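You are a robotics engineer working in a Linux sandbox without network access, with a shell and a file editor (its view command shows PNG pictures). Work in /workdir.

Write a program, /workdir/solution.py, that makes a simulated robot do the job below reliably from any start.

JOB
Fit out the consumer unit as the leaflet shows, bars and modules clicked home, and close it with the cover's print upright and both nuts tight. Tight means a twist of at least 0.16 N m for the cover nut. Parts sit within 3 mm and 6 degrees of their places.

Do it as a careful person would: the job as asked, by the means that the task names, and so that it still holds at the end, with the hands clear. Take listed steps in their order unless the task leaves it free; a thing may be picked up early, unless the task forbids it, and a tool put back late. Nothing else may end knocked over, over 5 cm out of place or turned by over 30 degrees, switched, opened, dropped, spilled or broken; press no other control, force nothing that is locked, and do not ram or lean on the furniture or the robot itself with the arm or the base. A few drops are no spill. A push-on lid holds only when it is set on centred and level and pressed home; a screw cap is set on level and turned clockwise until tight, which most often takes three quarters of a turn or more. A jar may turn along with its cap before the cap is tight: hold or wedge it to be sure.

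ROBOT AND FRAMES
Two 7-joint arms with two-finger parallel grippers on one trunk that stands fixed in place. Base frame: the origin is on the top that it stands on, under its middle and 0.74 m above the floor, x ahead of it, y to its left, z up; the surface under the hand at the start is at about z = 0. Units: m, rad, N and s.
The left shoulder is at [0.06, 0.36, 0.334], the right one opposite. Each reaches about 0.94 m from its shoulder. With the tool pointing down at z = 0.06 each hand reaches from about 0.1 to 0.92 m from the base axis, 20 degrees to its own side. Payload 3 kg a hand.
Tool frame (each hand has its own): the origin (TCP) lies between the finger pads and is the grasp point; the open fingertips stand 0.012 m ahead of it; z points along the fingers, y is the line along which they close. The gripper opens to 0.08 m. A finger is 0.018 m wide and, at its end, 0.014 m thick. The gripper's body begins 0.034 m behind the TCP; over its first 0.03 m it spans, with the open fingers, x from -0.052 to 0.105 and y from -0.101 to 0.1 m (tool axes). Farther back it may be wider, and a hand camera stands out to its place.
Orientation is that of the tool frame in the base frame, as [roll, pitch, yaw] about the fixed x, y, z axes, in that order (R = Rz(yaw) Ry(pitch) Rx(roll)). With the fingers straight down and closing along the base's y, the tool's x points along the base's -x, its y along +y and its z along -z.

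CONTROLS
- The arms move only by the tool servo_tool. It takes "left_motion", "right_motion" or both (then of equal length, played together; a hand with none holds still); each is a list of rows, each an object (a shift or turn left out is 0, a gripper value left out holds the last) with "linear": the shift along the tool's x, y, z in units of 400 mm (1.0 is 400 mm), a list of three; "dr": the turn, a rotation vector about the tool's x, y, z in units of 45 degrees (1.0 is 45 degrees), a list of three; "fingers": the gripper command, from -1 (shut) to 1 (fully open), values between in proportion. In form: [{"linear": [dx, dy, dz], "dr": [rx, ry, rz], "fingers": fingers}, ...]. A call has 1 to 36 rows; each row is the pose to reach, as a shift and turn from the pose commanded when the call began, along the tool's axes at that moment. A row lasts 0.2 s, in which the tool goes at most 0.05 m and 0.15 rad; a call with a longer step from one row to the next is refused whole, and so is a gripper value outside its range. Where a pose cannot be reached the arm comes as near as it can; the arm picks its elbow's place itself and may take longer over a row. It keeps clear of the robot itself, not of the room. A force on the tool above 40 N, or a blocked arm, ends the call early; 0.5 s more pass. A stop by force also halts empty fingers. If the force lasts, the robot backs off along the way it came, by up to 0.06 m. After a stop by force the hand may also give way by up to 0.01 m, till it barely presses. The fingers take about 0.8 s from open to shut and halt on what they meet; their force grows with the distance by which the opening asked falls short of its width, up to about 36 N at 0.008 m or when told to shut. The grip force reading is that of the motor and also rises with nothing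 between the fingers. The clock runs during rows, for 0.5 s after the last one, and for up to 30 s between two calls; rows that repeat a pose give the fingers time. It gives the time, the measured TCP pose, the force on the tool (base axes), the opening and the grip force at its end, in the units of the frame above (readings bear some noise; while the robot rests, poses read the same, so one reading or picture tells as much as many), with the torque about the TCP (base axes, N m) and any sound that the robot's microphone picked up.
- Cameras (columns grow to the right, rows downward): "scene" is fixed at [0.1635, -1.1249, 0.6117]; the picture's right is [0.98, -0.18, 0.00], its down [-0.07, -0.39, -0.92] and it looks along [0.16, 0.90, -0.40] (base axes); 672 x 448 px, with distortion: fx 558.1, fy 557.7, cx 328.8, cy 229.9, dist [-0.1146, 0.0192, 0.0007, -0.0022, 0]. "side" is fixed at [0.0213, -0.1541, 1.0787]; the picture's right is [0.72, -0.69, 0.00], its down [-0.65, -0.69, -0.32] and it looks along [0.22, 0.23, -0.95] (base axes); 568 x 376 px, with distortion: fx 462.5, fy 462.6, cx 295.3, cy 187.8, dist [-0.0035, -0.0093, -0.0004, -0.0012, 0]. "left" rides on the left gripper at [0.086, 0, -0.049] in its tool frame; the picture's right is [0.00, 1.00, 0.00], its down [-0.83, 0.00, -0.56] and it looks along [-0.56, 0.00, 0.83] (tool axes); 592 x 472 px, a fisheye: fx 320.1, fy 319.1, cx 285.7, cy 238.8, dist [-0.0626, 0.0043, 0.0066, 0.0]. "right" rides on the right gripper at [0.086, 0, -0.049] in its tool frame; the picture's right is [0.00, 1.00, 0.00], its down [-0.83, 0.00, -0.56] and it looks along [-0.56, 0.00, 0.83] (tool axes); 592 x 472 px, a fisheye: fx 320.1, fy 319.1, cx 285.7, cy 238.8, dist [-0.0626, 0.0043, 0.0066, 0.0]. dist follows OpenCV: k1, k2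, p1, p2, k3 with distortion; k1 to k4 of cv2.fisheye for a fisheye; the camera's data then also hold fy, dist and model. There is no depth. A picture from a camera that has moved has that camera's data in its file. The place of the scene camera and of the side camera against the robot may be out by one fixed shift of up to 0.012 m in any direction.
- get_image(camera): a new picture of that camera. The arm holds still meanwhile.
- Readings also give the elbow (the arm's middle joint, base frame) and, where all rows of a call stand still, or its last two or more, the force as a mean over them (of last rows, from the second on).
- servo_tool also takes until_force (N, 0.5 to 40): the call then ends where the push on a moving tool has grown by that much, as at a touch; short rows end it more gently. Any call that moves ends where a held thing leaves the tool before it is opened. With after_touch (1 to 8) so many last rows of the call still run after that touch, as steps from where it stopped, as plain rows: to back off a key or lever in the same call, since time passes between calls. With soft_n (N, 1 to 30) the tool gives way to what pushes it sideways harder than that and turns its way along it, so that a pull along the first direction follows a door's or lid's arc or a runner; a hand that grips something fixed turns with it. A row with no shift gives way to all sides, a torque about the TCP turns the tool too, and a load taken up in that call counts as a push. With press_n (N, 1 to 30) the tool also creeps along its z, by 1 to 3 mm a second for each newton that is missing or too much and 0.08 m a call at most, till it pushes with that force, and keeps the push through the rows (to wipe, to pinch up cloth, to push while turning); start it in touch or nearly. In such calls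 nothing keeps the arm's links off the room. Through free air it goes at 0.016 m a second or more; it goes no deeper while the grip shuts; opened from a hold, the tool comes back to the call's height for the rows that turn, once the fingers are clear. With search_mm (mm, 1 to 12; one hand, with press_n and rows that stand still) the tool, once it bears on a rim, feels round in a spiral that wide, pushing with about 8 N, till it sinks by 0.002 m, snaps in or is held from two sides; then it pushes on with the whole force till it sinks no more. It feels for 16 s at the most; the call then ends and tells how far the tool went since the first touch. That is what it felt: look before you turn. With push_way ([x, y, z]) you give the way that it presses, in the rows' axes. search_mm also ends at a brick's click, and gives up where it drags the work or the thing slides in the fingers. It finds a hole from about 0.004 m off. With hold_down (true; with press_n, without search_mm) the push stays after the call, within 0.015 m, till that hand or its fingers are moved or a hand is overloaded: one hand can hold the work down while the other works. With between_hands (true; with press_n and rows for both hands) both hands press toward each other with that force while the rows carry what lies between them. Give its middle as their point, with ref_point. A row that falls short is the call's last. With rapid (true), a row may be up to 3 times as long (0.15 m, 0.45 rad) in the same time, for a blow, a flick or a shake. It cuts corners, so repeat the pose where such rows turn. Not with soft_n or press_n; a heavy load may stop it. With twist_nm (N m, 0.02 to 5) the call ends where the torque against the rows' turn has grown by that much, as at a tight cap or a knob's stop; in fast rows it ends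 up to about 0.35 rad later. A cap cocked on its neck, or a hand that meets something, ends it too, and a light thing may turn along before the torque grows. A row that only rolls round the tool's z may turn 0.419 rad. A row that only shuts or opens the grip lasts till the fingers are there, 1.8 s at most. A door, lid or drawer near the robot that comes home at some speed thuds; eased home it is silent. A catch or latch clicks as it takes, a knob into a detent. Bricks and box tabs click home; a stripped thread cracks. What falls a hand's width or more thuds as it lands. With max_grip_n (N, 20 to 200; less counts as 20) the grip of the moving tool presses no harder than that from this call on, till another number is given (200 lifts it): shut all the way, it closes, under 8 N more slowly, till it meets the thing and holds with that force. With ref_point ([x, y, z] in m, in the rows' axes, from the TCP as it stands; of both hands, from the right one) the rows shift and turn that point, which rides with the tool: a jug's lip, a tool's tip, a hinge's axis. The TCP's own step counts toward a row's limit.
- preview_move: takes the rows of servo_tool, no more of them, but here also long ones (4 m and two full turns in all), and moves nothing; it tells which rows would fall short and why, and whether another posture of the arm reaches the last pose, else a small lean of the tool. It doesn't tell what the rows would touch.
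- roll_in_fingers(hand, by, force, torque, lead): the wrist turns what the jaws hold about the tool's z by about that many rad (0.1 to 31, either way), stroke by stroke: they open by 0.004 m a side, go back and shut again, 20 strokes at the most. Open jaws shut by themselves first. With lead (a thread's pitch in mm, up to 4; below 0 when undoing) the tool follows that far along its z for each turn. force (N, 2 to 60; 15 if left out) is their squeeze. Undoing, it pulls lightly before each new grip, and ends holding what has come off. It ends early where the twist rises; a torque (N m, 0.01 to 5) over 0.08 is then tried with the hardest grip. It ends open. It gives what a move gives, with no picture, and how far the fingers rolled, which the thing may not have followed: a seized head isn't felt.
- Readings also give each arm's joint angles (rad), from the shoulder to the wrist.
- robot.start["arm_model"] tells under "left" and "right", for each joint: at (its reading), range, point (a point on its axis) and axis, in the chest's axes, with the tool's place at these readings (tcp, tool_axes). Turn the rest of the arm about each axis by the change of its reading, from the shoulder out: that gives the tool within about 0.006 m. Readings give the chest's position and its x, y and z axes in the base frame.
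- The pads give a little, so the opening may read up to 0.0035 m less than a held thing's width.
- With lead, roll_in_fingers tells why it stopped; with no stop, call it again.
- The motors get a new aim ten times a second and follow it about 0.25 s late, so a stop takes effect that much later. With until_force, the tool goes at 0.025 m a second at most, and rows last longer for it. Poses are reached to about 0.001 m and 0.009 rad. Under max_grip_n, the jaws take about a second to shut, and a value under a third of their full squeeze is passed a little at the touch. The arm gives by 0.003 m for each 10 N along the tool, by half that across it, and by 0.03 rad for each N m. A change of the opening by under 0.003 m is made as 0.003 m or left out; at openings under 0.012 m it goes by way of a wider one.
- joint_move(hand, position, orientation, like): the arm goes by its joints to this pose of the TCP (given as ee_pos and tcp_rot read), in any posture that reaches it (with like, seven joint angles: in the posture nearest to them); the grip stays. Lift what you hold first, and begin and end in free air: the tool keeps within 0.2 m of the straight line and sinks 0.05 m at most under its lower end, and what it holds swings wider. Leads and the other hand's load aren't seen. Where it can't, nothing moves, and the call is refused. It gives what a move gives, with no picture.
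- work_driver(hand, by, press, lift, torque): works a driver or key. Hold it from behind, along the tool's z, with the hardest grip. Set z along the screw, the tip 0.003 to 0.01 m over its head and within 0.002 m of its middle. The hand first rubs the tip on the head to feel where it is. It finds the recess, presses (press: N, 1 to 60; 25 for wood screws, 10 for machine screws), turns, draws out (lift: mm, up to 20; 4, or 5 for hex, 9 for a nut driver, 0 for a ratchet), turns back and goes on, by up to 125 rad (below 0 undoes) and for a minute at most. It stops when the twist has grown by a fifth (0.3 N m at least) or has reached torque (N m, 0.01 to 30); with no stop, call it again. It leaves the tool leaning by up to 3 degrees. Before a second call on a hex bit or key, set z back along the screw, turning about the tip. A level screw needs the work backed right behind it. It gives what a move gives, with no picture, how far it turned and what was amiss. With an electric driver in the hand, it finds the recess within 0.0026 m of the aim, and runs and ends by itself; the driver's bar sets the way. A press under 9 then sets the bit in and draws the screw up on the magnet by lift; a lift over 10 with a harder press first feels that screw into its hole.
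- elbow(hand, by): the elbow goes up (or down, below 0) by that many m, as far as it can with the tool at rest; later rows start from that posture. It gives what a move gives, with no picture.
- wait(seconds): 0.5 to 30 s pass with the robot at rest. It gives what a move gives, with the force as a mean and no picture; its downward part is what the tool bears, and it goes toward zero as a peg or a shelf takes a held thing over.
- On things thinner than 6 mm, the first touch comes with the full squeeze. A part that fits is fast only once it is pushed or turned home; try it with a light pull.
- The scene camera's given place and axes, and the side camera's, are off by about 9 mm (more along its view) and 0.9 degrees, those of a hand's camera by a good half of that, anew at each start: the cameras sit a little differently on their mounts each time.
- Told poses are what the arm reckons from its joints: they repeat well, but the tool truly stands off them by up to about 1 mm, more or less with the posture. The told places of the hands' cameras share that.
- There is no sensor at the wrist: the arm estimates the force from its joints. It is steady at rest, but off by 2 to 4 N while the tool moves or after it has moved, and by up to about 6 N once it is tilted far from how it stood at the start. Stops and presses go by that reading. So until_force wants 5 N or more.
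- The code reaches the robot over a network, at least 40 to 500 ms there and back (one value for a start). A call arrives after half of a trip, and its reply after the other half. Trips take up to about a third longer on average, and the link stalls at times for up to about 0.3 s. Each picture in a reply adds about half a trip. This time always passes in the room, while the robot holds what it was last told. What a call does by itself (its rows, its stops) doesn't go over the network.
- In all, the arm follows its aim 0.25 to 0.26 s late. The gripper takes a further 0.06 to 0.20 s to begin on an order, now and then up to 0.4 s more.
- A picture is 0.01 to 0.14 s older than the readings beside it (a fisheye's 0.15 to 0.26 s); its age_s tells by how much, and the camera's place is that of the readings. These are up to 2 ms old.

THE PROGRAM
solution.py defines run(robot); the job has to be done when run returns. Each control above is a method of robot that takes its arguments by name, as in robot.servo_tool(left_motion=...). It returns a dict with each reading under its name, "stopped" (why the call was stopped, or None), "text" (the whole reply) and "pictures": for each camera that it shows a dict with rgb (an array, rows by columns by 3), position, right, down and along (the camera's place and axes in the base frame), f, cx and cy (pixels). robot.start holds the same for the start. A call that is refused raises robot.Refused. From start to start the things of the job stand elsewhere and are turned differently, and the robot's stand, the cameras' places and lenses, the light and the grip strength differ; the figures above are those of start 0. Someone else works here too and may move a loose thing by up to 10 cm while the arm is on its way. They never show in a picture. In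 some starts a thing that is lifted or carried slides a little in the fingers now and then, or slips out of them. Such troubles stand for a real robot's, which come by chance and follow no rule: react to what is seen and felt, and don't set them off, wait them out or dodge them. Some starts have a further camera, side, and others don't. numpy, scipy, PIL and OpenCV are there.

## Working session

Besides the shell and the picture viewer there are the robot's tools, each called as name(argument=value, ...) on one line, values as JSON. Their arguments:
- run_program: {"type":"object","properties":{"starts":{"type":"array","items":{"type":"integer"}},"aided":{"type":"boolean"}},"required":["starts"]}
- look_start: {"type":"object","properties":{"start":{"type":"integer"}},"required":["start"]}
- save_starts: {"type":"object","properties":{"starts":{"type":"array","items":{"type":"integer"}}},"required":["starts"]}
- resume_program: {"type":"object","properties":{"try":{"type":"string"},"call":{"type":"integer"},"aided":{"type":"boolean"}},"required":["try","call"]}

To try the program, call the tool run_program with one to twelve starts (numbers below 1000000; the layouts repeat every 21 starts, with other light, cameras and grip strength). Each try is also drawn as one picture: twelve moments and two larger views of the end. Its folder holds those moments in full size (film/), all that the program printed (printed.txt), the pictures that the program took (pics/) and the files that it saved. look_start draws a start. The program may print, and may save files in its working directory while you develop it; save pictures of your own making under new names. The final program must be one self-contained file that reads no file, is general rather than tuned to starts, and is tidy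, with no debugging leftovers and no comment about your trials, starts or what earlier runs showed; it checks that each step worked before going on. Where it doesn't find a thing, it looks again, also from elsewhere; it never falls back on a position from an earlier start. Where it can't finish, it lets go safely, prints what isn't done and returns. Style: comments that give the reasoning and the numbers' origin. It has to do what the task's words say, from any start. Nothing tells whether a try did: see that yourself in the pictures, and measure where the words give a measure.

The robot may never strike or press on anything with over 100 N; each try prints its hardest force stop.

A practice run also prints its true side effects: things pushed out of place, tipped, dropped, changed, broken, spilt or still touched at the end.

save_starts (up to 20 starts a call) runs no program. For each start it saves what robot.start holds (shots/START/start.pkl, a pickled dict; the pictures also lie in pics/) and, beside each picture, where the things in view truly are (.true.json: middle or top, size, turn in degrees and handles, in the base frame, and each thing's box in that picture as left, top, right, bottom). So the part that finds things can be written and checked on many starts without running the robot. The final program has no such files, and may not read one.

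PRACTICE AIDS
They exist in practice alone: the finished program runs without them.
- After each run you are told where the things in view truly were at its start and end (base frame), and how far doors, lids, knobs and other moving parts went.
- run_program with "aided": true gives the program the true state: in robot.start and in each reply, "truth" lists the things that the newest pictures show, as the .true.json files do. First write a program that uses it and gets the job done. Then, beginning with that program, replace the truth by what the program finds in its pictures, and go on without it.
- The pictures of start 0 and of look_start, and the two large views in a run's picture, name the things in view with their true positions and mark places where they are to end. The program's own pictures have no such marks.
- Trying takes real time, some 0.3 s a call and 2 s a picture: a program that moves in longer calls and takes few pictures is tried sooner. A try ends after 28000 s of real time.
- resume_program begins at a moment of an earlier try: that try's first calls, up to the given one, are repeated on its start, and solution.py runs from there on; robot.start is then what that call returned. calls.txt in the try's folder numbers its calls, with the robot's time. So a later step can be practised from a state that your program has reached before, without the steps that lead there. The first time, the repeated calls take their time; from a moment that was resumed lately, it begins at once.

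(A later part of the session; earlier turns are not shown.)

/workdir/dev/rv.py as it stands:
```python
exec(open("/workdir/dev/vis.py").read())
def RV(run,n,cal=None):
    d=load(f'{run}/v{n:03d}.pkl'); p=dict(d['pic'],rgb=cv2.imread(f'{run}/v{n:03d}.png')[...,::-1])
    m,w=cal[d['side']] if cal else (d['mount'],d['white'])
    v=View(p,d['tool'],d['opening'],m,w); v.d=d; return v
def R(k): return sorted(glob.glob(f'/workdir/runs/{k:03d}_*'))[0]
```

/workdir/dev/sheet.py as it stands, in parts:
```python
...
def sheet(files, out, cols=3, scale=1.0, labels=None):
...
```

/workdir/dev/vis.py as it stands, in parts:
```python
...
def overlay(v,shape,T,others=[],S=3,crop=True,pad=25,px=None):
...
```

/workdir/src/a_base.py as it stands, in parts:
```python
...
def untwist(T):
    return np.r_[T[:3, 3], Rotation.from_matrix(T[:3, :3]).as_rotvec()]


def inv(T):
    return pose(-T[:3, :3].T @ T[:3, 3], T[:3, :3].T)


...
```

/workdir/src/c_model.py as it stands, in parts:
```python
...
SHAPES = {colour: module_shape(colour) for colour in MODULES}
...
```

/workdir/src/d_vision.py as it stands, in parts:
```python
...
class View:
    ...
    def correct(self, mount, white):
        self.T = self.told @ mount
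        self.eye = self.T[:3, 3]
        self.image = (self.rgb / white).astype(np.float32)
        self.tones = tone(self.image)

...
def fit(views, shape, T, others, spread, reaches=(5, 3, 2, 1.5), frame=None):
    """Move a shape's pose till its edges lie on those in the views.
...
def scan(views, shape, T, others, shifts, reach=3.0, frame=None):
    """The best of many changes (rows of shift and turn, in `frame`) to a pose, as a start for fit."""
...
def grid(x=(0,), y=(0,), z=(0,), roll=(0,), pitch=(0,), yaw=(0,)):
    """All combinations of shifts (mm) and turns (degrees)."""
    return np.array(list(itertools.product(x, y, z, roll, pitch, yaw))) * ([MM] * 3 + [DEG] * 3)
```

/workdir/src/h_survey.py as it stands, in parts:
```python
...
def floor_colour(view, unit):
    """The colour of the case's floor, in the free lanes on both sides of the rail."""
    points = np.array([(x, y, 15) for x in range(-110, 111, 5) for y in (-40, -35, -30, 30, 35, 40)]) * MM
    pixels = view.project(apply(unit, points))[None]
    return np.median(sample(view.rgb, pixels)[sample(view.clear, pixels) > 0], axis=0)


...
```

View /workdir/view/a.png

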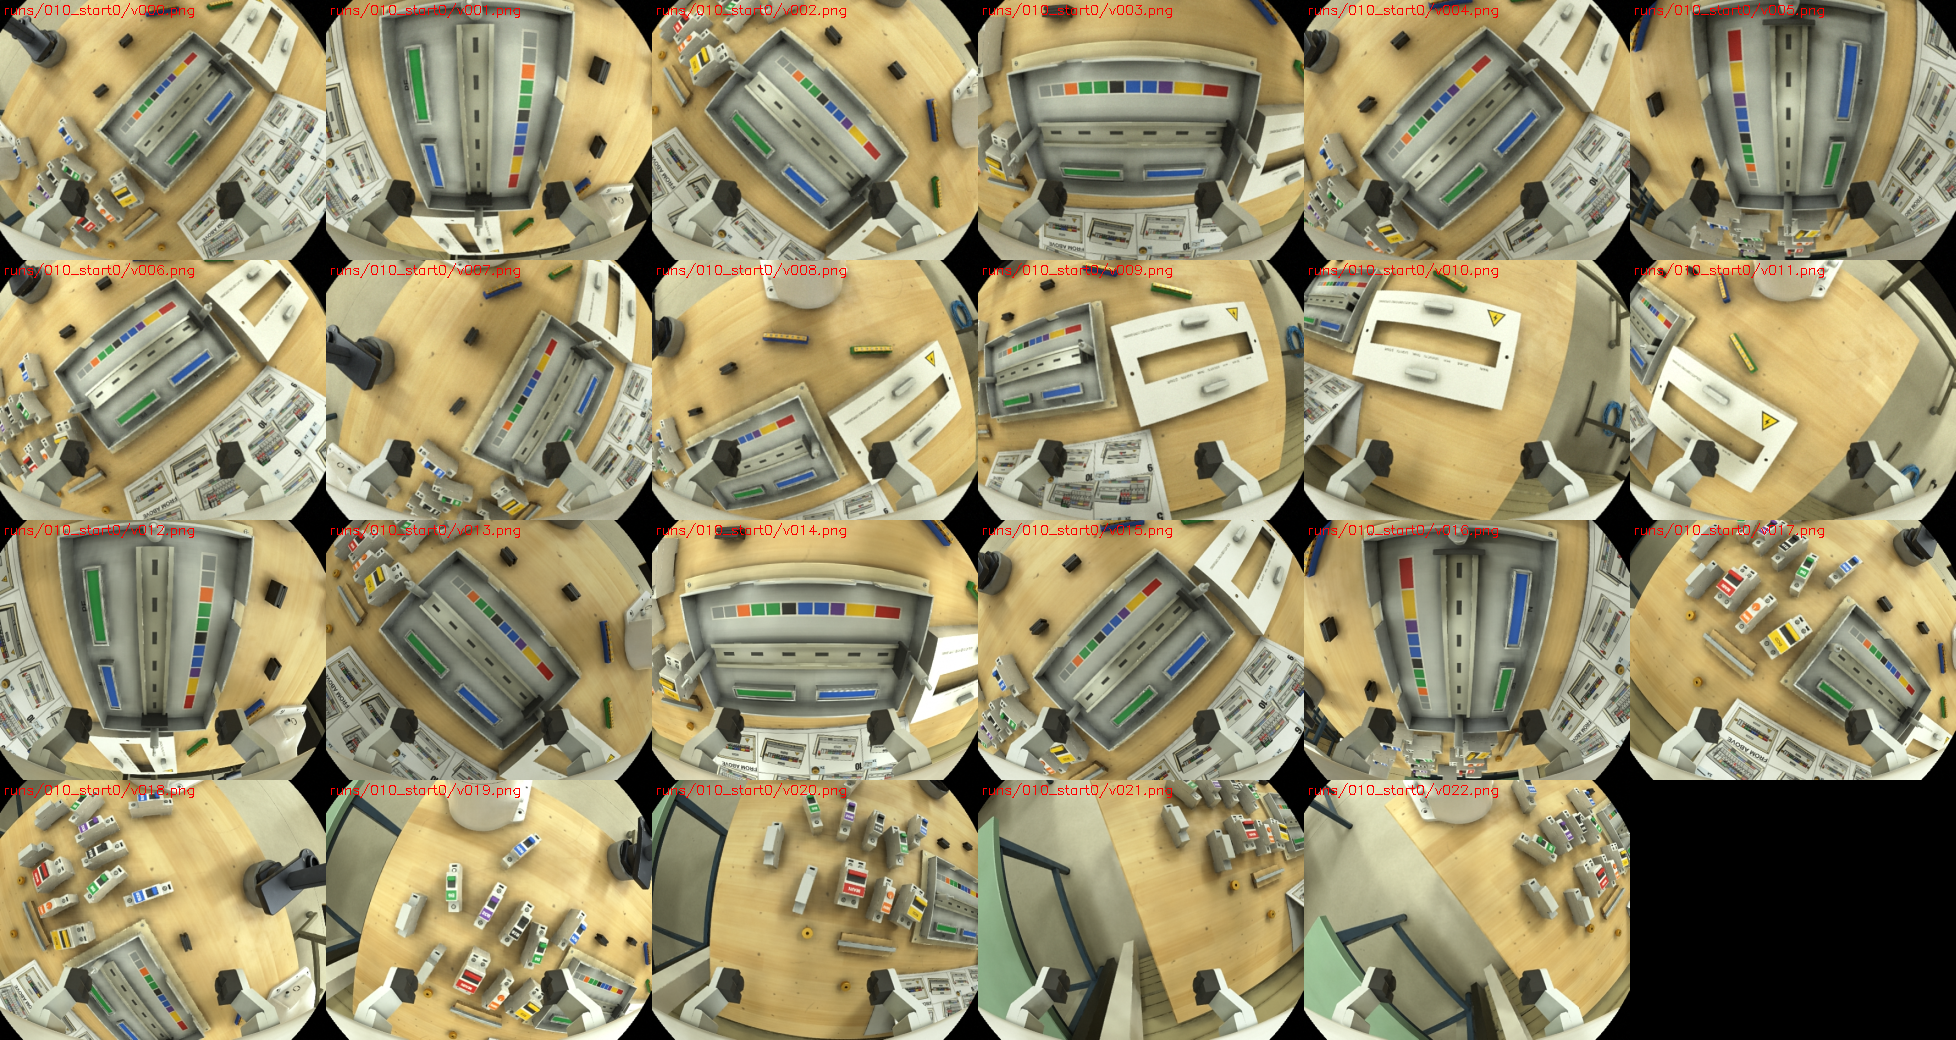

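run_program(starts=[1,2,3,4,5,6,7,8,9,10,12,17], aided=true)

```text
start 1: the program ran to its end; ended at 106 s after 72 calls; force stops 0; side effects: none; picture: runs/011_start1/film.png
truly, at the start (base frame, m): cable inlet middle [0.179, 0.039, 0.012], turned -79.0 degrees; cable inlet middle [0.204, -0.055, 0.012], turned -119.0 degrees; comb busbar middle [0.485, -0.22, 0.015], turned -90.0 degrees; consumer unit cover middle [0.379, 0.387, 0.028], turned -88.0 degrees; neutral bar middle [0.17, 0.242, 0.011], turned -56.0 degrees; earth bar middle [0.221, 0.338, 0.011], turned -115.0 degrees; red main switch middle [0.393, -0.284, 0.037], turned -80.0 degrees; yellow trip switch middle [0.396, -0.162, 0.037], turned -87.0 degrees; purple marked breaker middle [0.22, -0.301, 0.037], turned -81.0 degrees; blue marked breaker middle [0.184, -0.128, 0.037], turned -83.0 degrees; blue marked breaker middle [0.239, -0.354, 0.037], turned -84.0 degrees; black marked breaker middle [0.183, -0.242, 0.037], turned -92.0 degrees; green marked breaker middle [0.364, -0.444, 0.037], turned -91.0 degrees; green marked breaker middle [0.297, -0.143, 0.037], turned -117.0 degrees; stair timer module middle [0.385, -0.207, 0.035], turned -93.0 degrees; blank module middle [0.368, -0.344, 0.033], turned -98.0 degrees
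truly, at the end (base frame, m): cable inlet middle [0.179, 0.039, 0.012], turned -79.0 degrees; cable inlet middle [0.204, -0.055, 0.012], turned -119.0 degrees; comb busbar middle [0.485, -0.22, 0.015], turned -90.0 degrees; consumer unit cover middle [0.379, 0.387, 0.028], turned -88.0 degrees; neutral bar middle [0.17, 0.242, 0.011], turned -56.0 degrees; earth bar middle [0.221, 0.338, 0.011], turned -115.0 degrees; red main switch middle [0.393, -0.284, 0.037], turned -80.0 degrees; yellow trip switch middle [0.396, -0.162, 0.037], turned -87.0 degrees; purple marked breaker middle [0.22, -0.301, 0.037], turned -81.0 degrees; blue marked breaker middle [0.184, -0.128, 0.037], turned -83.0 degrees; blue marked breaker middle [0.239, -0.354, 0.037], turned -84.0 degrees; black marked breaker middle [0.183, -0.242, 0.037], turned -92.0 degrees; green marked breaker middle [0.364, -0.444, 0.037], turned -91.0 degrees; green marked breaker middle [0.297, -0.143, 0.037], turned -117.0 degrees; stair timer module middle [0.385, -0.207, 0.035], turned -93.0 degrees; blank module middle [0.368, -0.344, 0.033], turned -98.0 degrees
unit [357.9  50.7   0. ] yaw -90.0 tilt 0.0 [162.     155.2941 136.2069]
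left [-1.0737  1.5695  8.857   2.7238  4.1497  0.8723] [164.1562 161.6846 144.0532] [359.7  50.1   0. ] yaw -90.1 tilt 0.0 {'call': 13, 'view': 6, 'clock': 31.5} 5.709962592
{'call': 25, 'view': 12, 'clock': 53.2} 6.135903637
right [ 3.1625 -0.8255 -0.3277  1.344  -0.9962 -1.7994] [155.9678 153.9189 135.4902] [359.5  49.9   0. ] yaw -90.1 tilt 0.0 {'call': 37, 'view': 17, 'clock': 79.4} 9.607848295
{'call': 49, 'view': 23, 'clock': 106.0} 10.029928122

start 2: the program crashed; ended at 35 s after 21 calls; force stops 0; side effects: none; picture: runs/011_start2/film.png
truly, at the start (base frame, m): cable inlet middle [0.194, -0.015, 0.012], turned -90.0 degrees; cable inlet middle [0.201, -0.072, 0.012], turned -90.0 degrees; comb busbar middle [0.485, -0.27, 0.015], turned -90.0 degrees; consumer unit cover middle [0.39, 0.339, 0.028], turned -92.0 degrees; neutral bar middle [0.117, 0.173, 0.011], turned -86.0 degrees; earth bar middle [0.21, 0.306, 0.011], turned -92.0 degrees; red main switch middle [0.411, -0.343, 0.037], turned -80.0 degrees; yellow trip switch middle [0.386, -0.224, 0.037], turned -99.0 degrees; purple marked breaker middle [0.151, -0.215, 0.037], turned -76.0 degrees; blue marked breaker middle [0.264, -0.203, 0.037], turned -102.0 degrees; blue marked breaker middle [0.222, -0.361, 0.037], turned -85.0 degrees; black marked breaker middle [0.288, -0.307, 0.037], turned -93.0 degrees; green marked breaker middle [0.287, -0.428, 0.037], turned -93.0 degrees; green marked breaker middle [0.228, -0.269, 0.037], turned -91.0 degrees; stair timer module middle [0.403, -0.276, 0.035], turned -92.0 degrees; blank module middle [0.4, -0.403, 0.033], turned -86.0 degrees
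truly, at the end (base frame, m): cable inlet middle [0.194, -0.015, 0.012], turned -90.0 degrees; cable inlet middle [0.201, -0.072, 0.012], turned -90.0 degrees; comb busbar middle [0.485, -0.27, 0.015], turned -90.0 degrees; consumer unit cover middle [0.39, 0.339, 0.028], turned -92.0 degrees; neutral bar middle [0.117, 0.173, 0.011], turned -86.0 degrees; earth bar middle [0.21, 0.306, 0.011], turned -92.0 degrees; red main switch middle [0.411, -0.343, 0.037], turned -80.0 degrees; yellow trip switch middle [0.386, -0.224, 0.037], turned -99.0 degrees; purple marked breaker middle [0.151, -0.215, 0.037], turned -76.0 degrees; blue marked breaker middle [0.264, -0.203, 0.037], turned -102.0 degrees; blue marked breaker middle [0.222, -0.361, 0.037], turned -85.0 degrees; black marked breaker middle [0.288, -0.307, 0.037], turned -93.0 degrees; green marked breaker middle [0.287, -0.428, 0.037], turned -93.0 degrees; green marked breaker middle [0.228, -0.269, 0.037], turned -91.0 degrees; stair timer module middle [0.403, -0.276, 0.035], turned -92.0 degrees; blank module middle [0.4, -0.403, 0.033], turned -86.0 degrees
unit [353.8   6.2   0. ] yaw -89.8 tilt 0.0 [189.     183.5294 158.6207]
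Traceback (most recent call last):
  File "solution.py", line 935, in run
    calibrate(arm); print(arm.side, untwist(arm.mount)*1000, arm.white, _fmt(cell.unit), _N, time.process_time())
    ~~~~~~~~~^^^^^
  File "solution.py", line 887, in calibrate
    raise Trouble(f'the {arm.side} camera does not see the unit well enough')
<run_path>.Trouble: the left camera does not see the unit well enough

start 3: the program ran to its end; ended at 107 s after 72 calls; force stops 0; side effects: none; picture: runs/011_start3/film.png
truly, at the start (base frame, m): cable inlet middle [0.191, 0.037, 0.012], turned -68.0 degrees; cable inlet middle [0.235, -0.021, 0.012], turned -76.0 degrees; comb busbar middle [0.485, -0.22, 0.015], turned -90.0 degrees; consumer unit cover middle [0.39, 0.39, 0.028], turned -89.0 degrees; neutral bar middle [0.17, 0.193, 0.011], turned -102.0 degrees; earth bar middle [0.201, 0.446, 0.011], turned -102.0 degrees; red main switch middle [0.385, -0.306, 0.037], turned -91.0 degrees; yellow trip switch middle [0.374, -0.155, 0.037], turned -91.0 degrees; purple marked breaker middle [0.28, -0.302, 0.037], turned -94.0 degrees; blue marked breaker middle [0.268, -0.13, 0.037], turned -105.0 degrees; blue marked breaker middle [0.152, -0.238, 0.037], turned -103.0 degrees; black marked breaker middle [0.257, -0.253, 0.037], turned -91.0 degrees; green marked breaker middle [0.286, -0.398, 0.037], turned -120.0 degrees; green marked breaker middle [0.236, -0.18, 0.037], turned -86.0 degrees; stair timer module middle [0.405, -0.222, 0.035], turned -86.0 degrees; blank module middle [0.385, -0.356, 0.033], turned -86.0 degrees
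truly, at the end (base frame, m): cable inlet middle [0.191, 0.037, 0.012], turned -68.0 degrees; cable inlet middle [0.235, -0.021, 0.012], turned -76.0 degrees; comb busbar middle [0.485, -0.22, 0.015], turned -90.0 degrees; consumer unit cover middle [0.39, 0.39, 0.028], turned -89.0 degrees; neutral bar middle [0.17, 0.193, 0.011], turned -102.0 degrees; earth bar middle [0.201, 0.446, 0.011], turned -102.0 degrees; red main switch middle [0.385, -0.306, 0.037], turned -91.0 degrees; yellow trip switch middle [0.374, -0.155, 0.037], turned -91.0 degrees; purple marked breaker middle [0.28, -0.302, 0.037], turned -94.0 degrees; blue marked breaker middle [0.268, -0.13, 0.037], turned -105.0 degrees; blue marked breaker middle [0.152, -0.238, 0.037], turned -103.0 degrees; black marked breaker middle [0.257, -0.253, 0.037], turned -91.0 degrees; green marked breaker middle [0.286, -0.398, 0.037], turned -120.0 degrees; green marked breaker middle [0.236, -0.18, 0.037], turned -86.0 degrees; stair timer module middle [0.405, -0.222, 0.035], turned -86.0 degrees; blank module middle [0.385, -0.356, 0.033], turned -86.0 degrees
unit [356.8  43.1   0. ] yaw -90.6 tilt 0.0 [146.     142.3529 132.7586]
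left [  5.1464   0.288  -13.8025   6.377    3.8398  -8.0623] [132.9771 132.7109 123.9771] [359.9  50.    0. ] yaw -90.2 tilt 0.0 {'call': 13, 'view': 6, 'clock': 31.2} 5.643649766
{'call': 25, 'view': 12, 'clock': 53.8} 6.044445027
right [-6.2455  4.6159 -5.2107 -4.2682 -0.6469 -0.0744] [125.1758 123.5898 112.9971] [359.6  50.1   0. ] yaw -90.1 tilt 0.0 {'call': 37, 'view': 17, 'clock': 80.3} 9.558155932
{'call': 49, 'view': 23, 'clock': 106.8} 9.993588137

start 4: the program ran to its end; ended at 99 s after 73 calls; force stops 0; side effects: none; picture: runs/011_start4/film.png
truly, at the start (base frame, m): cable inlet middle [0.219, 0.011, 0.012], turned -123.0 degrees; cable inlet middle [0.239, -0.164, 0.012], turned -92.0 degrees; comb busbar middle [0.485, -0.32, 0.015], turned -90.0 degrees; consumer unit cover middle [0.38, 0.313, 0.028], turned -93.0 degrees; neutral bar middle [0.241, 0.201, 0.011], turned -75.0 degrees; earth bar middle [0.169, 0.295, 0.011], turned -124.0 degrees; red main switch middle [0.39, -0.381, 0.037], turned -86.0 degrees; yellow trip switch middle [0.386, -0.259, 0.037], turned -87.0 degrees; purple marked breaker middle [0.247, -0.392, 0.037], turned -82.0 degrees; blue marked breaker middle [0.18, -0.239, 0.037], turned -75.0 degrees; blue marked breaker middle [0.229, -0.444, 0.037], turned -99.0 degrees; black marked breaker middle [0.289, -0.347, 0.037], turned -82.0 degrees; green marked breaker middle [0.27, -0.534, 0.037], turned -65.0 degrees; green marked breaker middle [0.284, -0.242, 0.037], turned -110.0 degrees; stair timer module middle [0.401, -0.322, 0.035], turned -87.0 degrees; blank module middle [0.329, -0.448, 0.033], turned -77.0 degrees
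truly, at the end (base frame, m): cable inlet middle [0.219, 0.011, 0.012], turned -123.0 degrees; cable inlet middle [0.239, -0.164, 0.012], turned -92.0 degrees; comb busbar middle [0.485, -0.32, 0.015], turned -90.0 degrees; consumer unit cover middle [0.38, 0.313, 0.028], turned -93.0 degrees; neutral bar middle [0.241, 0.201, 0.011], turned -75.0 degrees; earth bar middle [0.169, 0.295, 0.011], turned -124.0 degrees; red main switch middle [0.39, -0.381, 0.037], turned -86.0 degrees; yellow trip switch middle [0.386, -0.259, 0.037], turned -87.0 degrees; purple marked breaker middle [0.247, -0.392, 0.037], turned -82.0 degrees; blue marked breaker middle [0.18, -0.239, 0.037], turned -75.0 degrees; blue marked breaker middle [0.229, -0.444, 0.037], turned -99.0 degrees; black marked breaker middle [0.289, -0.347, 0.037], turned -82.0 degrees; green marked breaker middle [0.27, -0.534, 0.037], turned -65.0 degrees; green marked breaker middle [0.284, -0.242, 0.037], turned -110.0 degrees; stair timer module middle [0.401, -0.322, 0.035], turned -87.0 degrees; blank module middle [0.329, -0.448, 0.033], turned -77.0 degrees
unit [355.4 -54.3   0. ] yaw -89.8 tilt 0.0 [155.     157.6471 146.5517]
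left [ 7.89   -2.0253  6.6725 -2.459  -3.8944  0.7494] [144.2402 149.5703 139.4922] [359.9 -49.6   0. ] yaw -89.9 tilt 0.0 {'call': 13, 'view': 6, 'clock': 32.0} 5.783026393
{'call': 25, 'view': 12, 'clock': 53.1} 6.216413534
right [ 3.2745  3.9493 -9.0735  2.9317 -2.8556 -2.4987] [126.1094 128.0625 120.3672] [360.1 -50.    0. ] yaw -89.9 tilt 0.0 {'call': 37, 'view': 17, 'clock': 75.0} 9.670168736
{'call': 50, 'view': 23, 'clock': 98.6} 10.115308932

start 5: the program ran to its end; ended at 99 s after 72 calls; force stops 0; side effects: none; picture: runs/011_start5/film.png
truly, at the start (base frame, m): cable inlet middle [0.231, -0.102, 0.012], turned -75.0 degrees; cable inlet middle [0.238, -0.186, 0.012], turned -95.0 degrees; comb busbar middle [0.485, -0.37, 0.015], turned -90.0 degrees; consumer unit cover middle [0.378, 0.26, 0.028], turned -89.0 degrees; neutral bar middle [0.174, 0.113, 0.011], turned -67.0 degrees; earth bar middle [0.225, 0.254, 0.011], turned -84.0 degrees; red main switch middle [0.377, -0.443, 0.037], turned -91.0 degrees; yellow trip switch middle [0.375, -0.313, 0.037], turned -94.0 degrees; purple marked breaker middle [0.265, -0.448, 0.037], turned -92.0 degrees; blue marked breaker middle [0.15, -0.178, 0.037], turned -85.0 degrees; blue marked breaker middle [0.27, -0.499, 0.037], turned -105.0 degrees; black marked breaker middle [0.238, -0.301, 0.037], turned -93.0 degrees; green marked breaker middle [0.165, -0.538, 0.037], turned -116.0 degrees; green marked breaker middle [0.258, -0.39, 0.037], turned -85.0 degrees; stair timer module middle [0.383, -0.368, 0.035], turned -93.0 degrees; blank module middle [0.405, -0.503, 0.033], turned -72.0 degrees
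truly, at the end (base frame, m): cable inlet middle [0.231, -0.102, 0.012], turned -75.0 degrees; cable inlet middle [0.238, -0.186, 0.012], turned -95.0 degrees; comb busbar middle [0.485, -0.37, 0.015], turned -90.0 degrees; consumer unit cover middle [0.378, 0.26, 0.028], turned -89.0 degrees; neutral bar middle [0.174, 0.113, 0.011], turned -67.0 degrees; earth bar middle [0.225, 0.254, 0.011], turned -84.0 degrees; red main switch middle [0.377, -0.443, 0.037], turned -91.0 degrees; yellow trip switch middle [0.375, -0.313, 0.037], turned -94.0 degrees; purple marked breaker middle [0.265, -0.448, 0.037], turned -92.0 degrees; blue marked breaker middle [0.15, -0.178, 0.037], turned -85.0 degrees; blue marked breaker middle [0.27, -0.499, 0.037], turned -105.0 degrees; black marked breaker middle [0.238, -0.301, 0.037], turned -93.0 degrees; green marked breaker middle [0.165, -0.538, 0.037], turned -116.0 degrees; green marked breaker middle [0.258, -0.39, 0.037], turned -85.0 degrees; stair timer module middle [0.383, -0.368, 0.035], turned -93.0 degrees; blank module middle [0.405, -0.503, 0.033], turned -72.0 degrees
unit [ 357.5 -103.8    0. ] yaw -90.4 tilt 0.0 [175.     171.7647 150.    ]
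left [  3.1655   1.6456 -10.5385   6.9625   0.2075  -6.0031] [160.6182 160.752  143.2266] [ 360. -100.    0.] yaw -90.1 tilt 0.0 {'call': 13, 'view': 6, 'clock': 31.4} 5.718000275
{'call': 25, 'view': 12, 'clock': 53.9} 6.14085086
right [ 4.4667  0.9629 -0.7278 -3.755  -3.871   2.6304] [178.3984 175.8276 154.6084] [ 359.6 -100.     0. ] yaw -89.9 tilt 0.0 {'call': 37, 'view': 17, 'clock': 76.2} 9.71295403
{'call': 49, 'view': 23, 'clock': 98.8} 10.128833439

start 6: the program ran to its end; ended at 135 s after 73 calls; force stops 0; side effects: none; picture: runs/011_start6/film.png
truly, at the start (base frame, m): cable inlet middle [0.165, 0.042, 0.012], turned -95.0 degrees; cable inlet middle [0.221, 0.144, 0.012], turned -112.0 degrees; comb busbar middle [0.485, -0.17, 0.015], turned -90.0 degrees; consumer unit cover middle [0.4, 0.431, 0.028], turned -93.0 degrees; neutral bar middle [0.254, 0.352, 0.011], turned -118.0 degrees; earth bar middle [0.188, 0.44, 0.011], turned -101.0 degrees; red main switch middle [0.378, -0.241, 0.037], turned -78.0 degrees; yellow trip switch middle [0.379, -0.099, 0.037], turned -101.0 degrees; purple marked breaker middle [0.143, -0.126, 0.037], turned -57.0 degrees; blue marked breaker middle [0.272, -0.078, 0.037], turned -110.0 degrees; blue marked breaker middle [0.193, -0.288, 0.037], turned -111.0 degrees; black marked breaker middle [0.25, -0.219, 0.037], turned -118.0 degrees; green marked breaker middle [0.281, -0.366, 0.037], turned -88.0 degrees; green marked breaker middle [0.269, -0.149, 0.037], turned -96.0 degrees; stair timer module middle [0.386, -0.156, 0.035], turned -88.0 degrees; blank module middle [0.302, -0.299, 0.033], turned -100.0 degrees
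truly, at the end (base frame, m): cable inlet middle [0.165, 0.042, 0.012], turned -95.0 degrees; cable inlet middle [0.221, 0.144, 0.012], turned -112.0 degrees; comb busbar middle [0.485, -0.17, 0.015], turned -90.0 degrees; consumer unit cover middle [0.4, 0.431, 0.028], turned -93.0 degrees; neutral bar middle [0.254, 0.352, 0.011], turned -118.0 degrees; earth bar middle [0.188, 0.44, 0.011], turned -101.0 degrees; red main switch middle [0.378, -0.241, 0.037], turned -78.0 degrees; yellow trip switch middle [0.379, -0.099, 0.037], turned -101.0 degrees; purple marked breaker middle [0.143, -0.126, 0.037], turned -57.0 degrees; blue marked breaker middle [0.272, -0.078, 0.037], turned -110.0 degrees; blue marked breaker middle [0.193, -0.288, 0.037], turned -111.0 degrees; black marked breaker middle [0.25, -0.219, 0.037], turned -118.0 degrees; green marked breaker middle [0.281, -0.366, 0.037], turned -88.0 degrees; green marked breaker middle [0.269, -0.149, 0.037], turned -96.0 degrees; stair timer module middle [0.386, -0.156, 0.035], turned -88.0 degrees; blank module middle [0.302, -0.299, 0.033], turned -100.0 degrees
unit [353.3 102.5   0. ] yaw -89.8 tilt 0.0 [152.     144.7059 127.5862]
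left [1.3623 7.7288 3.1891 5.409  3.8776 4.1135] [151.0361 148.6562 134.1328] [359.7 100.2   0. ] yaw -90.1 tilt 0.0 {'call': 14, 'view': 6, 'clock': 34.3} 5.466628516
{'call': 26, 'view': 12, 'clock': 64.3} 5.881060115
right [ 4.0489 -0.4186 -3.273  -7.8918 -2.4945 -3.4894] [157.4741 154.5166 135.0488] [359.8  99.7   0. ] yaw -90.0 tilt 0.0 {'call': 38, 'view': 17, 'clock': 98.7} 9.452608897
{'call': 50, 'view': 23, 'clock': 134.5} 9.866265842

start 7: the program ran to its end; ended at 110 s after 73 calls; force stops 0; side effects: none; picture: runs/011_start7/film.png
truly, at the start (base frame, m): cable inlet middle [0.165, 0.02, 0.012], turned -55.0 degrees; cable inlet middle [0.211, 0.028, 0.012], turned -93.0 degrees; comb busbar middle [0.485, -0.22, 0.015], turned -90.0 degrees; consumer unit cover middle [0.391, 0.407, 0.028], turned -87.0 degrees; neutral bar middle [0.257, 0.255, 0.011], turned -105.0 degrees; earth bar middle [0.173, 0.373, 0.011], turned -80.0 degrees; red main switch middle [0.386, -0.303, 0.037], turned -86.0 degrees; yellow trip switch middle [0.394, -0.146, 0.037], turned -67.0 degrees; purple marked breaker middle [0.226, -0.309, 0.037], turned -93.0 degrees; blue marked breaker middle [0.195, -0.093, 0.037], turned -121.0 degrees; blue marked breaker middle [0.285, -0.349, 0.037], turned -89.0 degrees; black marked breaker middle [0.146, -0.228, 0.037], turned -110.0 degrees; green marked breaker middle [0.251, -0.397, 0.037], turned -95.0 degrees; green marked breaker middle [0.25, -0.205, 0.037], turned -85.0 degrees; stair timer module middle [0.406, -0.249, 0.035], turned -76.0 degrees; blank module middle [0.408, -0.355, 0.033], turned -91.0 degrees
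truly, at the end (base frame, m): cable inlet middle [0.165, 0.02, 0.012], turned -55.0 degrees; cable inlet middle [0.211, 0.028, 0.012], turned -93.0 degrees; comb busbar middle [0.485, -0.22, 0.015], turned -90.0 degrees; consumer unit cover middle [0.391, 0.407, 0.028], turned -87.0 degrees; neutral bar middle [0.257, 0.255, 0.011], turned -105.0 degrees; earth bar middle [0.173, 0.373, 0.011], turned -80.0 degrees; red main switch middle [0.386, -0.303, 0.037], turned -86.0 degrees; yellow trip switch middle [0.394, -0.146, 0.037], turned -67.0 degrees; purple marked breaker middle [0.226, -0.309, 0.037], turned -93.0 degrees; blue marked breaker middle [0.195, -0.093, 0.037], turned -121.0 degrees; blue marked breaker middle [0.285, -0.349, 0.037], turned -89.0 degrees; black marked breaker middle [0.146, -0.228, 0.037], turned -110.0 degrees; green marked breaker middle [0.251, -0.397, 0.037], turned -95.0 degrees; green marked breaker middle [0.25, -0.205, 0.037], turned -85.0 degrees; stair timer module middle [0.406, -0.249, 0.035], turned -76.0 degrees; blank module middle [0.408, -0.355, 0.033], turned -91.0 degrees
unit [353.2  53.2   0. ] yaw -89.8 tilt 0.0 [174.     170.5882 156.8966]
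left [ 1.4636  5.6585 -1.036  -3.4175  3.4032  4.1688] [163.4746 164.2666 151.6641] [360.  50.   0.] yaw -90.1 tilt 0.0 {'call': 14, 'view': 6, 'clock': 32.2} 5.593659699
{'call': 26, 'view': 12, 'clock': 54.8} 6.01920821
right [ 0.5579 -2.5262  0.4657  2.1066 -6.9397  1.7438] [150.2861 144.748  129.9844] [360.1  49.7   0. ] yaw -90.1 tilt 0.0 {'call': 38, 'view': 17, 'clock': 83.7} 9.533658619
{'call': 50, 'view': 23, 'clock': 109.5} 9.958824234

start 8: the program ran to its end; ended at 113 s after 74 calls; force stops 0; side effects: none; picture: runs/011_start8/film.png
truly, at the start (base frame, m): cable inlet middle [0.181, 0.03, 0.012], turned -77.0 degrees; cable inlet middle [0.207, -0.084, 0.012], turned -114.0 degrees; comb busbar middle [0.485, -0.32, 0.015], turned -90.0 degrees; consumer unit cover middle [0.386, 0.335, 0.028], turned -91.0 degrees; neutral bar middle [0.202, 0.127, 0.011], turned -68.0 degrees; earth bar middle [0.139, 0.228, 0.011], turned -51.0 degrees; red main switch middle [0.41, -0.407, 0.037], turned -85.0 degrees; yellow trip switch middle [0.416, -0.244, 0.037], turned -110.0 degrees; purple marked breaker middle [0.227, -0.403, 0.037], turned -77.0 degrees; blue marked breaker middle [0.204, -0.184, 0.037], turned -63.0 degrees; blue marked breaker middle [0.29, -0.445, 0.037], turned -89.0 degrees; black marked breaker middle [0.163, -0.245, 0.037], turned -103.0 degrees; green marked breaker middle [0.238, -0.504, 0.037], turned -54.0 degrees; green marked breaker middle [0.22, -0.3, 0.037], turned -102.0 degrees; stair timer module middle [0.4, -0.307, 0.035], turned -79.0 degrees; blank module middle [0.402, -0.459, 0.033], turned -87.0 degrees
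truly, at the end (base frame, m): cable inlet middle [0.181, 0.03, 0.012], turned -77.0 degrees; cable inlet middle [0.207, -0.084, 0.012], turned -114.0 degrees; comb busbar middle [0.485, -0.32, 0.015], turned -90.0 degrees; consumer unit cover middle [0.386, 0.335, 0.028], turned -91.0 degrees; neutral bar middle [0.202, 0.127, 0.011], turned -68.0 degrees; earth bar middle [0.139, 0.228, 0.011], turned -51.0 degrees; red main switch middle [0.41, -0.407, 0.037], turned -85.0 degrees; yellow trip switch middle [0.416, -0.244, 0.037], turned -110.0 degrees; purple marked breaker middle [0.227, -0.403, 0.037], turned -77.0 degrees; blue marked breaker middle [0.204, -0.184, 0.037], turned -63.0 degrees; blue marked breaker middle [0.29, -0.445, 0.037], turned -89.0 degrees; black marked breaker middle [0.163, -0.245, 0.037], turned -103.0 degrees; green marked breaker middle [0.238, -0.504, 0.037], turned -54.0 degrees; green marked breaker middle [0.22, -0.3, 0.037], turned -102.0 degrees; stair timer module middle [0.4, -0.307, 0.035], turned -79.0 degrees; blank module middle [0.402, -0.459, 0.033], turned -87.0 degrees
unit [355.  -46.2   0. ] yaw -90.6 tilt 0.0 [159.     156.4706 134.4828]
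left [ 0.3848  2.0872  1.4548 -8.5595 -1.343  -8.2615] [144.6587 145.3887 127.665 ] [360.  -50.2   0. ] yaw -90.2 tilt 0.0 {'call': 13, 'view': 6, 'clock': 35.1} 5.584866284
{'call': 25, 'view': 12, 'clock': 60.4} 6.001601462
right [-2.0582  4.2271 -4.3602 -9.073   5.278   1.063 ] [160.1133 157.293  134.7236] [359.9 -49.1   0. ] yaw -90.0 tilt 0.0 {'call': 38, 'view': 17, 'clock': 85.8} 9.504336694
{'call': 51, 'view': 23, 'clock': 112.7} 9.961018905

start 9: the program ran to its end; ended at 97 s after 72 calls; force stops 0; side effects: none; picture: runs/011_start9/film.png
truly, at the start (base frame, m): cable inlet middle [0.239, -0.076, 0.012], turned -119.0 degrees; cable inlet middle [0.176, -0.136, 0.012], turned -72.0 degrees; comb busbar middle [0.485, -0.37, 0.015], turned -90.0 degrees; consumer unit cover middle [0.386, 0.25, 0.028], turned -94.0 degrees; neutral bar middle [0.197, 0.132, 0.011], turned -95.0 degrees; earth bar middle [0.246, 0.209, 0.011], turned -81.0 degrees; red main switch middle [0.381, -0.436, 0.037], turned -90.0 degrees; yellow trip switch middle [0.376, -0.322, 0.037], turned -74.0 degrees; purple marked breaker middle [0.277, -0.443, 0.037], turned -93.0 degrees; blue marked breaker middle [0.199, -0.273, 0.037], turned -73.0 degrees; blue marked breaker middle [0.176, -0.449, 0.037], turned -81.0 degrees; black marked breaker middle [0.225, -0.399, 0.037], turned -99.0 degrees; green marked breaker middle [0.207, -0.505, 0.037], turned -90.0 degrees; green marked breaker middle [0.222, -0.345, 0.037], turned -86.0 degrees; stair timer module middle [0.382, -0.381, 0.035], turned -92.0 degrees; blank module middle [0.349, -0.488, 0.033], turned -77.0 degrees
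truly, at the end (base frame, m): cable inlet middle [0.239, -0.076, 0.012], turned -119.0 degrees; cable inlet middle [0.176, -0.136, 0.012], turned -72.0 degrees; comb busbar middle [0.485, -0.37, 0.015], turned -90.0 degrees; consumer unit cover middle [0.386, 0.25, 0.028], turned -94.0 degrees; neutral bar middle [0.197, 0.132, 0.011], turned -95.0 degrees; earth bar middle [0.246, 0.209, 0.011], turned -81.0 degrees; red main switch middle [0.381, -0.436, 0.037], turned -90.0 degrees; yellow trip switch middle [0.376, -0.322, 0.037], turned -74.0 degrees; purple marked breaker middle [0.277, -0.443, 0.037], turned -93.0 degrees; blue marked breaker middle [0.199, -0.273, 0.037], turned -73.0 degrees; blue marked breaker middle [0.176, -0.449, 0.037], turned -81.0 degrees; black marked breaker middle [0.225, -0.399, 0.037], turned -99.0 degrees; green marked breaker middle [0.207, -0.505, 0.037], turned -90.0 degrees; green marked breaker middle [0.222, -0.345, 0.037], turned -86.0 degrees; stair timer module middle [0.382, -0.381, 0.035], turned -92.0 degrees; blank module middle [0.349, -0.488, 0.033], turned -77.0 degrees
unit [ 352.9 -104.6    0. ] yaw -89.8 tilt 0.0 [180.     167.0588 143.1034]
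left [ 6.97    2.7712 -4.0094  3.1254  4.7138 -0.5763] [159.7568 152.2578 132.3789] [360.3 -99.6   0. ] yaw -89.8 tilt 0.0 {'call': 13, 'view': 6, 'clock': 31.9} 5.801570313
{'call': 25, 'view': 12, 'clock': 52.7} 6.222755374
right [ 0.8547  0.4985 -5.7985 -2.3382 -3.7796 -8.897 ] [181.46   177.1724 156.8276] [ 360.1 -100.2    0. ] yaw -89.9 tilt 0.0 {'call': 37, 'view': 17, 'clock': 74.7} 9.718004042
{'call': 49, 'view': 23, 'clock': 97.0} 10.122534909

start 10: the program ran to its end; ended at 109 s after 72 calls; force stops 0; side effects: none; picture: runs/011_start10/film.png
truly, at the start (base frame, m): cable inlet middle [0.164, 0.1, 0.012], turned -59.0 degrees; cable inlet middle [0.216, 0.039, 0.012], turned -79.0 degrees; comb busbar middle [0.485, -0.22, 0.015], turned -90.0 degrees; consumer unit cover middle [0.381, 0.398, 0.028], turned -90.0 degrees; neutral bar middle [0.178, 0.227, 0.011], turned -122.0 degrees; earth bar middle [0.261, 0.371, 0.011], turned -97.0 degrees; red main switch middle [0.382, -0.303, 0.037], turned -86.0 degrees; yellow trip switch middle [0.378, -0.172, 0.037], turned -85.0 degrees; purple marked breaker middle [0.153, -0.196, 0.037], turned -69.0 degrees; blue marked breaker middle [0.21, -0.111, 0.037], turned -75.0 degrees; blue marked breaker middle [0.269, -0.299, 0.037], turned -110.0 degrees; black marked breaker middle [0.268, -0.161, 0.037], turned -88.0 degrees; green marked breaker middle [0.285, -0.419, 0.037], turned -56.0 degrees; green marked breaker middle [0.269, -0.233, 0.037], turned -75.0 degrees; stair timer module middle [0.38, -0.248, 0.035], turned -81.0 degrees; blank module middle [0.401, -0.356, 0.033], turned -89.0 degrees
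truly, at the end (base frame, m): cable inlet middle [0.164, 0.1, 0.012], turned -59.0 degrees; cable inlet middle [0.216, 0.039, 0.012], turned -79.0 degrees; comb busbar middle [0.485, -0.22, 0.015], turned -90.0 degrees; consumer unit cover middle [0.381, 0.398, 0.028], turned -90.0 degrees; neutral bar middle [0.178, 0.227, 0.011], turned -122.0 degrees; earth bar middle [0.261, 0.371, 0.011], turned -97.0 degrees; red main switch middle [0.382, -0.303, 0.037], turned -86.0 degrees; yellow trip switch middle [0.378, -0.172, 0.037], turned -85.0 degrees; purple marked breaker middle [0.153, -0.196, 0.037], turned -69.0 degrees; blue marked breaker middle [0.21, -0.111, 0.037], turned -75.0 degrees; blue marked breaker middle [0.269, -0.299, 0.037], turned -110.0 degrees; black marked breaker middle [0.268, -0.161, 0.037], turned -88.0 degrees; green marked breaker middle [0.285, -0.419, 0.037], turned -56.0 degrees; green marked breaker middle [0.269, -0.233, 0.037], turned -75.0 degrees; stair timer module middle [0.38, -0.248, 0.035], turned -81.0 degrees; blank module middle [0.401, -0.356, 0.033], turned -89.0 degrees
unit [358.1  47.5   0. ] yaw -89.9 tilt 0.0 [199.     188.2353 165.5172]
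left [ 1.0156 -1.1992  4.6973 -2.0695  6.004   1.3122] [190.     184.2031 161.9883] [360.4  49.8   0. ] yaw -90.0 tilt 0.0 {'call': 13, 'view': 6, 'clock': 31.9} 5.477915771
{'call': 25, 'view': 12, 'clock': 55.5} 5.897915929
right [ 4.4263 -0.5749 -4.1473  6.1146  1.5633 -4.8528] [158.6426 153.3213 131.1113] [360.5  50.1   0. ] yaw -90.1 tilt 0.0 {'call': 37, 'view': 17, 'clock': 82.7} 9.466753526
{'call': 49, 'view': 23, 'clock': 109.0} 9.91277313

start 12: the program ran to its end; ended at 102 s after 72 calls; force stops 0; side effects: none; picture: runs/011_start12/film.png
truly, at the start (base frame, m): cable inlet middle [0.227, 0.107, 0.012], turned -86.0 degrees; cable inlet middle [0.188, 0.078, 0.012], turned -63.0 degrees; comb busbar middle [0.485, -0.17, 0.015], turned -90.0 degrees; consumer unit cover middle [0.392, 0.427, 0.028], turned -96.0 degrees; neutral bar middle [0.262, 0.378, 0.011], turned -84.0 degrees; earth bar middle [0.176, 0.402, 0.011], turned -96.0 degrees; red main switch middle [0.379, -0.242, 0.037], turned -78.0 degrees; yellow trip switch middle [0.4, -0.1, 0.037], turned -84.0 degrees; purple marked breaker middle [0.156, -0.212, 0.037], turned -74.0 degrees; blue marked breaker middle [0.256, -0.08, 0.037], turned -108.0 degrees; blue marked breaker middle [0.275, -0.292, 0.037], turned -107.0 degrees; black marked breaker middle [0.153, -0.141, 0.037], turned -74.0 degrees; green marked breaker middle [0.259, -0.358, 0.037], turned -71.0 degrees; green marked breaker middle [0.261, -0.151, 0.037], turned -82.0 degrees; stair timer module middle [0.394, -0.182, 0.035], turned -92.0 degrees; blank module middle [0.388, -0.304, 0.033], turned -86.0 degrees
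truly, at the end (base frame, m): cable inlet middle [0.227, 0.107, 0.012], turned -86.0 degrees; cable inlet middle [0.188, 0.078, 0.012], turned -63.0 degrees; comb busbar middle [0.485, -0.17, 0.015], turned -90.0 degrees; consumer unit cover middle [0.392, 0.427, 0.028], turned -96.0 degrees; neutral bar middle [0.262, 0.378, 0.011], turned -84.0 degrees; earth bar middle [0.176, 0.402, 0.011], turned -96.0 degrees; red main switch middle [0.379, -0.242, 0.037], turned -78.0 degrees; yellow trip switch middle [0.4, -0.1, 0.037], turned -84.0 degrees; purple marked breaker middle [0.156, -0.212, 0.037], turned -74.0 degrees; blue marked breaker middle [0.256, -0.08, 0.037], turned -108.0 degrees; blue marked breaker middle [0.275, -0.292, 0.037], turned -107.0 degrees; black marked breaker middle [0.153, -0.141, 0.037], turned -74.0 degrees; green marked breaker middle [0.259, -0.358, 0.037], turned -71.0 degrees; green marked breaker middle [0.261, -0.151, 0.037], turned -82.0 degrees; stair timer module middle [0.394, -0.182, 0.035], turned -92.0 degrees; blank module middle [0.388, -0.304, 0.033], turned -86.0 degrees
unit [350.7 100.3   0. ] yaw -89.9 tilt 0.0 [165.     155.2941 129.3103]
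left [ 5.7062  4.4445  2.0839 -4.3657  1.7092 -1.2177] [138.2412 133.665  112.1094] [360.1  99.9   0. ] yaw -89.8 tilt 0.0 {'call': 13, 'view': 6, 'clock': 25.2} 5.405310431
{'call': 25, 'view': 12, 'clock': 46.7} 5.819768471
right [ 1.8781  1.4247  5.3378 -8.4616  5.791  -3.9911] [132.6211 133.4062 112.0137] [360.3  99.9   0. ] yaw -90.1 tilt 0.0 {'call': 37, 'view': 17, 'clock': 75.5} 9.400093309
{'call': 49, 'view': 23, 'clock': 101.6} 9.827516956

start 17: the program ran to its end; ended at 96 s after 72 calls; force stops 0; side effects: none; picture: runs/011_start17/film.png
truly, at the start (base frame, m): cable inlet middle [0.236, 0.081, 0.012], turned -83.0 degrees; cable inlet middle [0.196, 0.117, 0.012], turned -100.0 degrees; comb busbar middle [0.485, -0.17, 0.015], turned -90.0 degrees; consumer unit cover middle [0.404, 0.41, 0.028], turned -88.0 degrees; neutral bar middle [0.241, 0.31, 0.011], turned -71.0 degrees; earth bar middle [0.163, 0.45, 0.011], turned -56.0 degrees; red main switch middle [0.378, -0.256, 0.037], turned -85.0 degrees; yellow trip switch middle [0.379, -0.111, 0.037], turned -94.0 degrees; purple marked breaker middle [0.265, -0.247, 0.037], turned -108.0 degrees; blue marked breaker middle [0.208, -0.028, 0.037], turned -72.0 degrees; blue marked breaker middle [0.255, -0.302, 0.037], turned -96.0 degrees; black marked breaker middle [0.155, -0.138, 0.037], turned -112.0 degrees; green marked breaker middle [0.282, -0.343, 0.037], turned -86.0 degrees; green marked breaker middle [0.258, -0.083, 0.037], turned -88.0 degrees; stair timer module middle [0.4, -0.175, 0.035], turned -100.0 degrees; blank module middle [0.386, -0.311, 0.033], turned -89.0 degrees
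truly, at the end (base frame, m): cable inlet middle [0.236, 0.081, 0.012], turned -83.0 degrees; cable inlet middle [0.196, 0.117, 0.012], turned -100.0 degrees; comb busbar middle [0.485, -0.17, 0.015], turned -90.0 degrees; consumer unit cover middle [0.404, 0.41, 0.028], turned -88.0 degrees; neutral bar middle [0.241, 0.31, 0.011], turned -71.0 degrees; earth bar middle [0.163, 0.45, 0.011], turned -56.0 degrees; red main switch middle [0.378, -0.256, 0.037], turned -85.0 degrees; yellow trip switch middle [0.379, -0.111, 0.037], turned -94.0 degrees; purple marked breaker middle [0.265, -0.247, 0.037], turned -108.0 degrees; blue marked breaker middle [0.208, -0.028, 0.037], turned -72.0 degrees; blue marked breaker middle [0.255, -0.302, 0.037], turned -96.0 degrees; black marked breaker middle [0.155, -0.138, 0.037], turned -112.0 degrees; green marked breaker middle [0.282, -0.343, 0.037], turned -86.0 degrees; green marked breaker middle [0.258, -0.083, 0.037], turned -88.0 degrees; stair timer module middle [0.4, -0.175, 0.035], turned -100.0 degrees; blank module middle [0.386, -0.311, 0.033], turned -89.0 degrees
unit [360.9  92.3   0. ] yaw -90.0 tilt 0.0 [182.     174.1176 156.8966]
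left [ 4.8287 -5.3401 10.5094  5.7569 -2.3439 -2.1964] [174.7749 170.2969 151.3657] [359.9  99.8   0. ] yaw -89.9 tilt 0.0 {'call': 13, 'view': 6, 'clock': 24.2} 5.497098558
{'call': 25, 'view': 12, 'clock': 45.2} 5.918070921
right [ 5.9376  0.9222 -3.8913 -3.3822  2.7352 -4.2082] [152.9556 138.6543 117.3774] [359.7 100.3   0. ] yaw -90.0 tilt 0.0 {'call': 37, 'view': 17, 'clock': 71.0} 9.440520197
{'call': 49, 'view': 23, 'clock': 95.6} 9.862786919
```

```bash
cd /workdir; cat > dev/t12.py <<'EOF'
exec(open("dev/rv.py").read())
run='runs/011_start2'; vs=[RV(run,n) for n in range(1,6)]; U=vs[0].d['unit']; sh=SHAPES['unit']
w=np.median([floor_colour(v,U) for v in vs],axis=0); print(w); ims=[]
for v in vs:
    v.correct(np.eye(4),w)
    T=scan([v],sh,U,[],grid(x=range(-14,15,2),y=range(-14,15,2),yaw=(-2,0,2)))
    T,s=fit([v],sh,T,[],[0.006]*3+[0.02]*3,(7,5,3,2,1.5)); print(s,untwist(inv(U)@T)*1000)
    ims.append(overlay(v,sh,T,S=1,crop=False))
sheet(ims,'view/a.png',3)
EOF
python3 dev/t12.py
```

```text
[186.6504 184.6562 160.2637]
0.3335324227809906 [ 2.0805 15.6062  3.2056  2.8506 -7.8148  0.5597]
0.9412215948104858 [ 11.4206   1.1231 -13.4887  -8.9555  -4.354   -0.1363]
0.9102374315261841 [  6.5197   5.7519 -14.9425 -12.7674   1.4255   0.8663]
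0.9656606316566467 [  1.286    0.4586 -13.7592  -4.4929   9.9526  -0.1926]
0.3518624007701874 [-0.9511 14.4062  2.3024 -0.3597  4.9887  2.1731]
```

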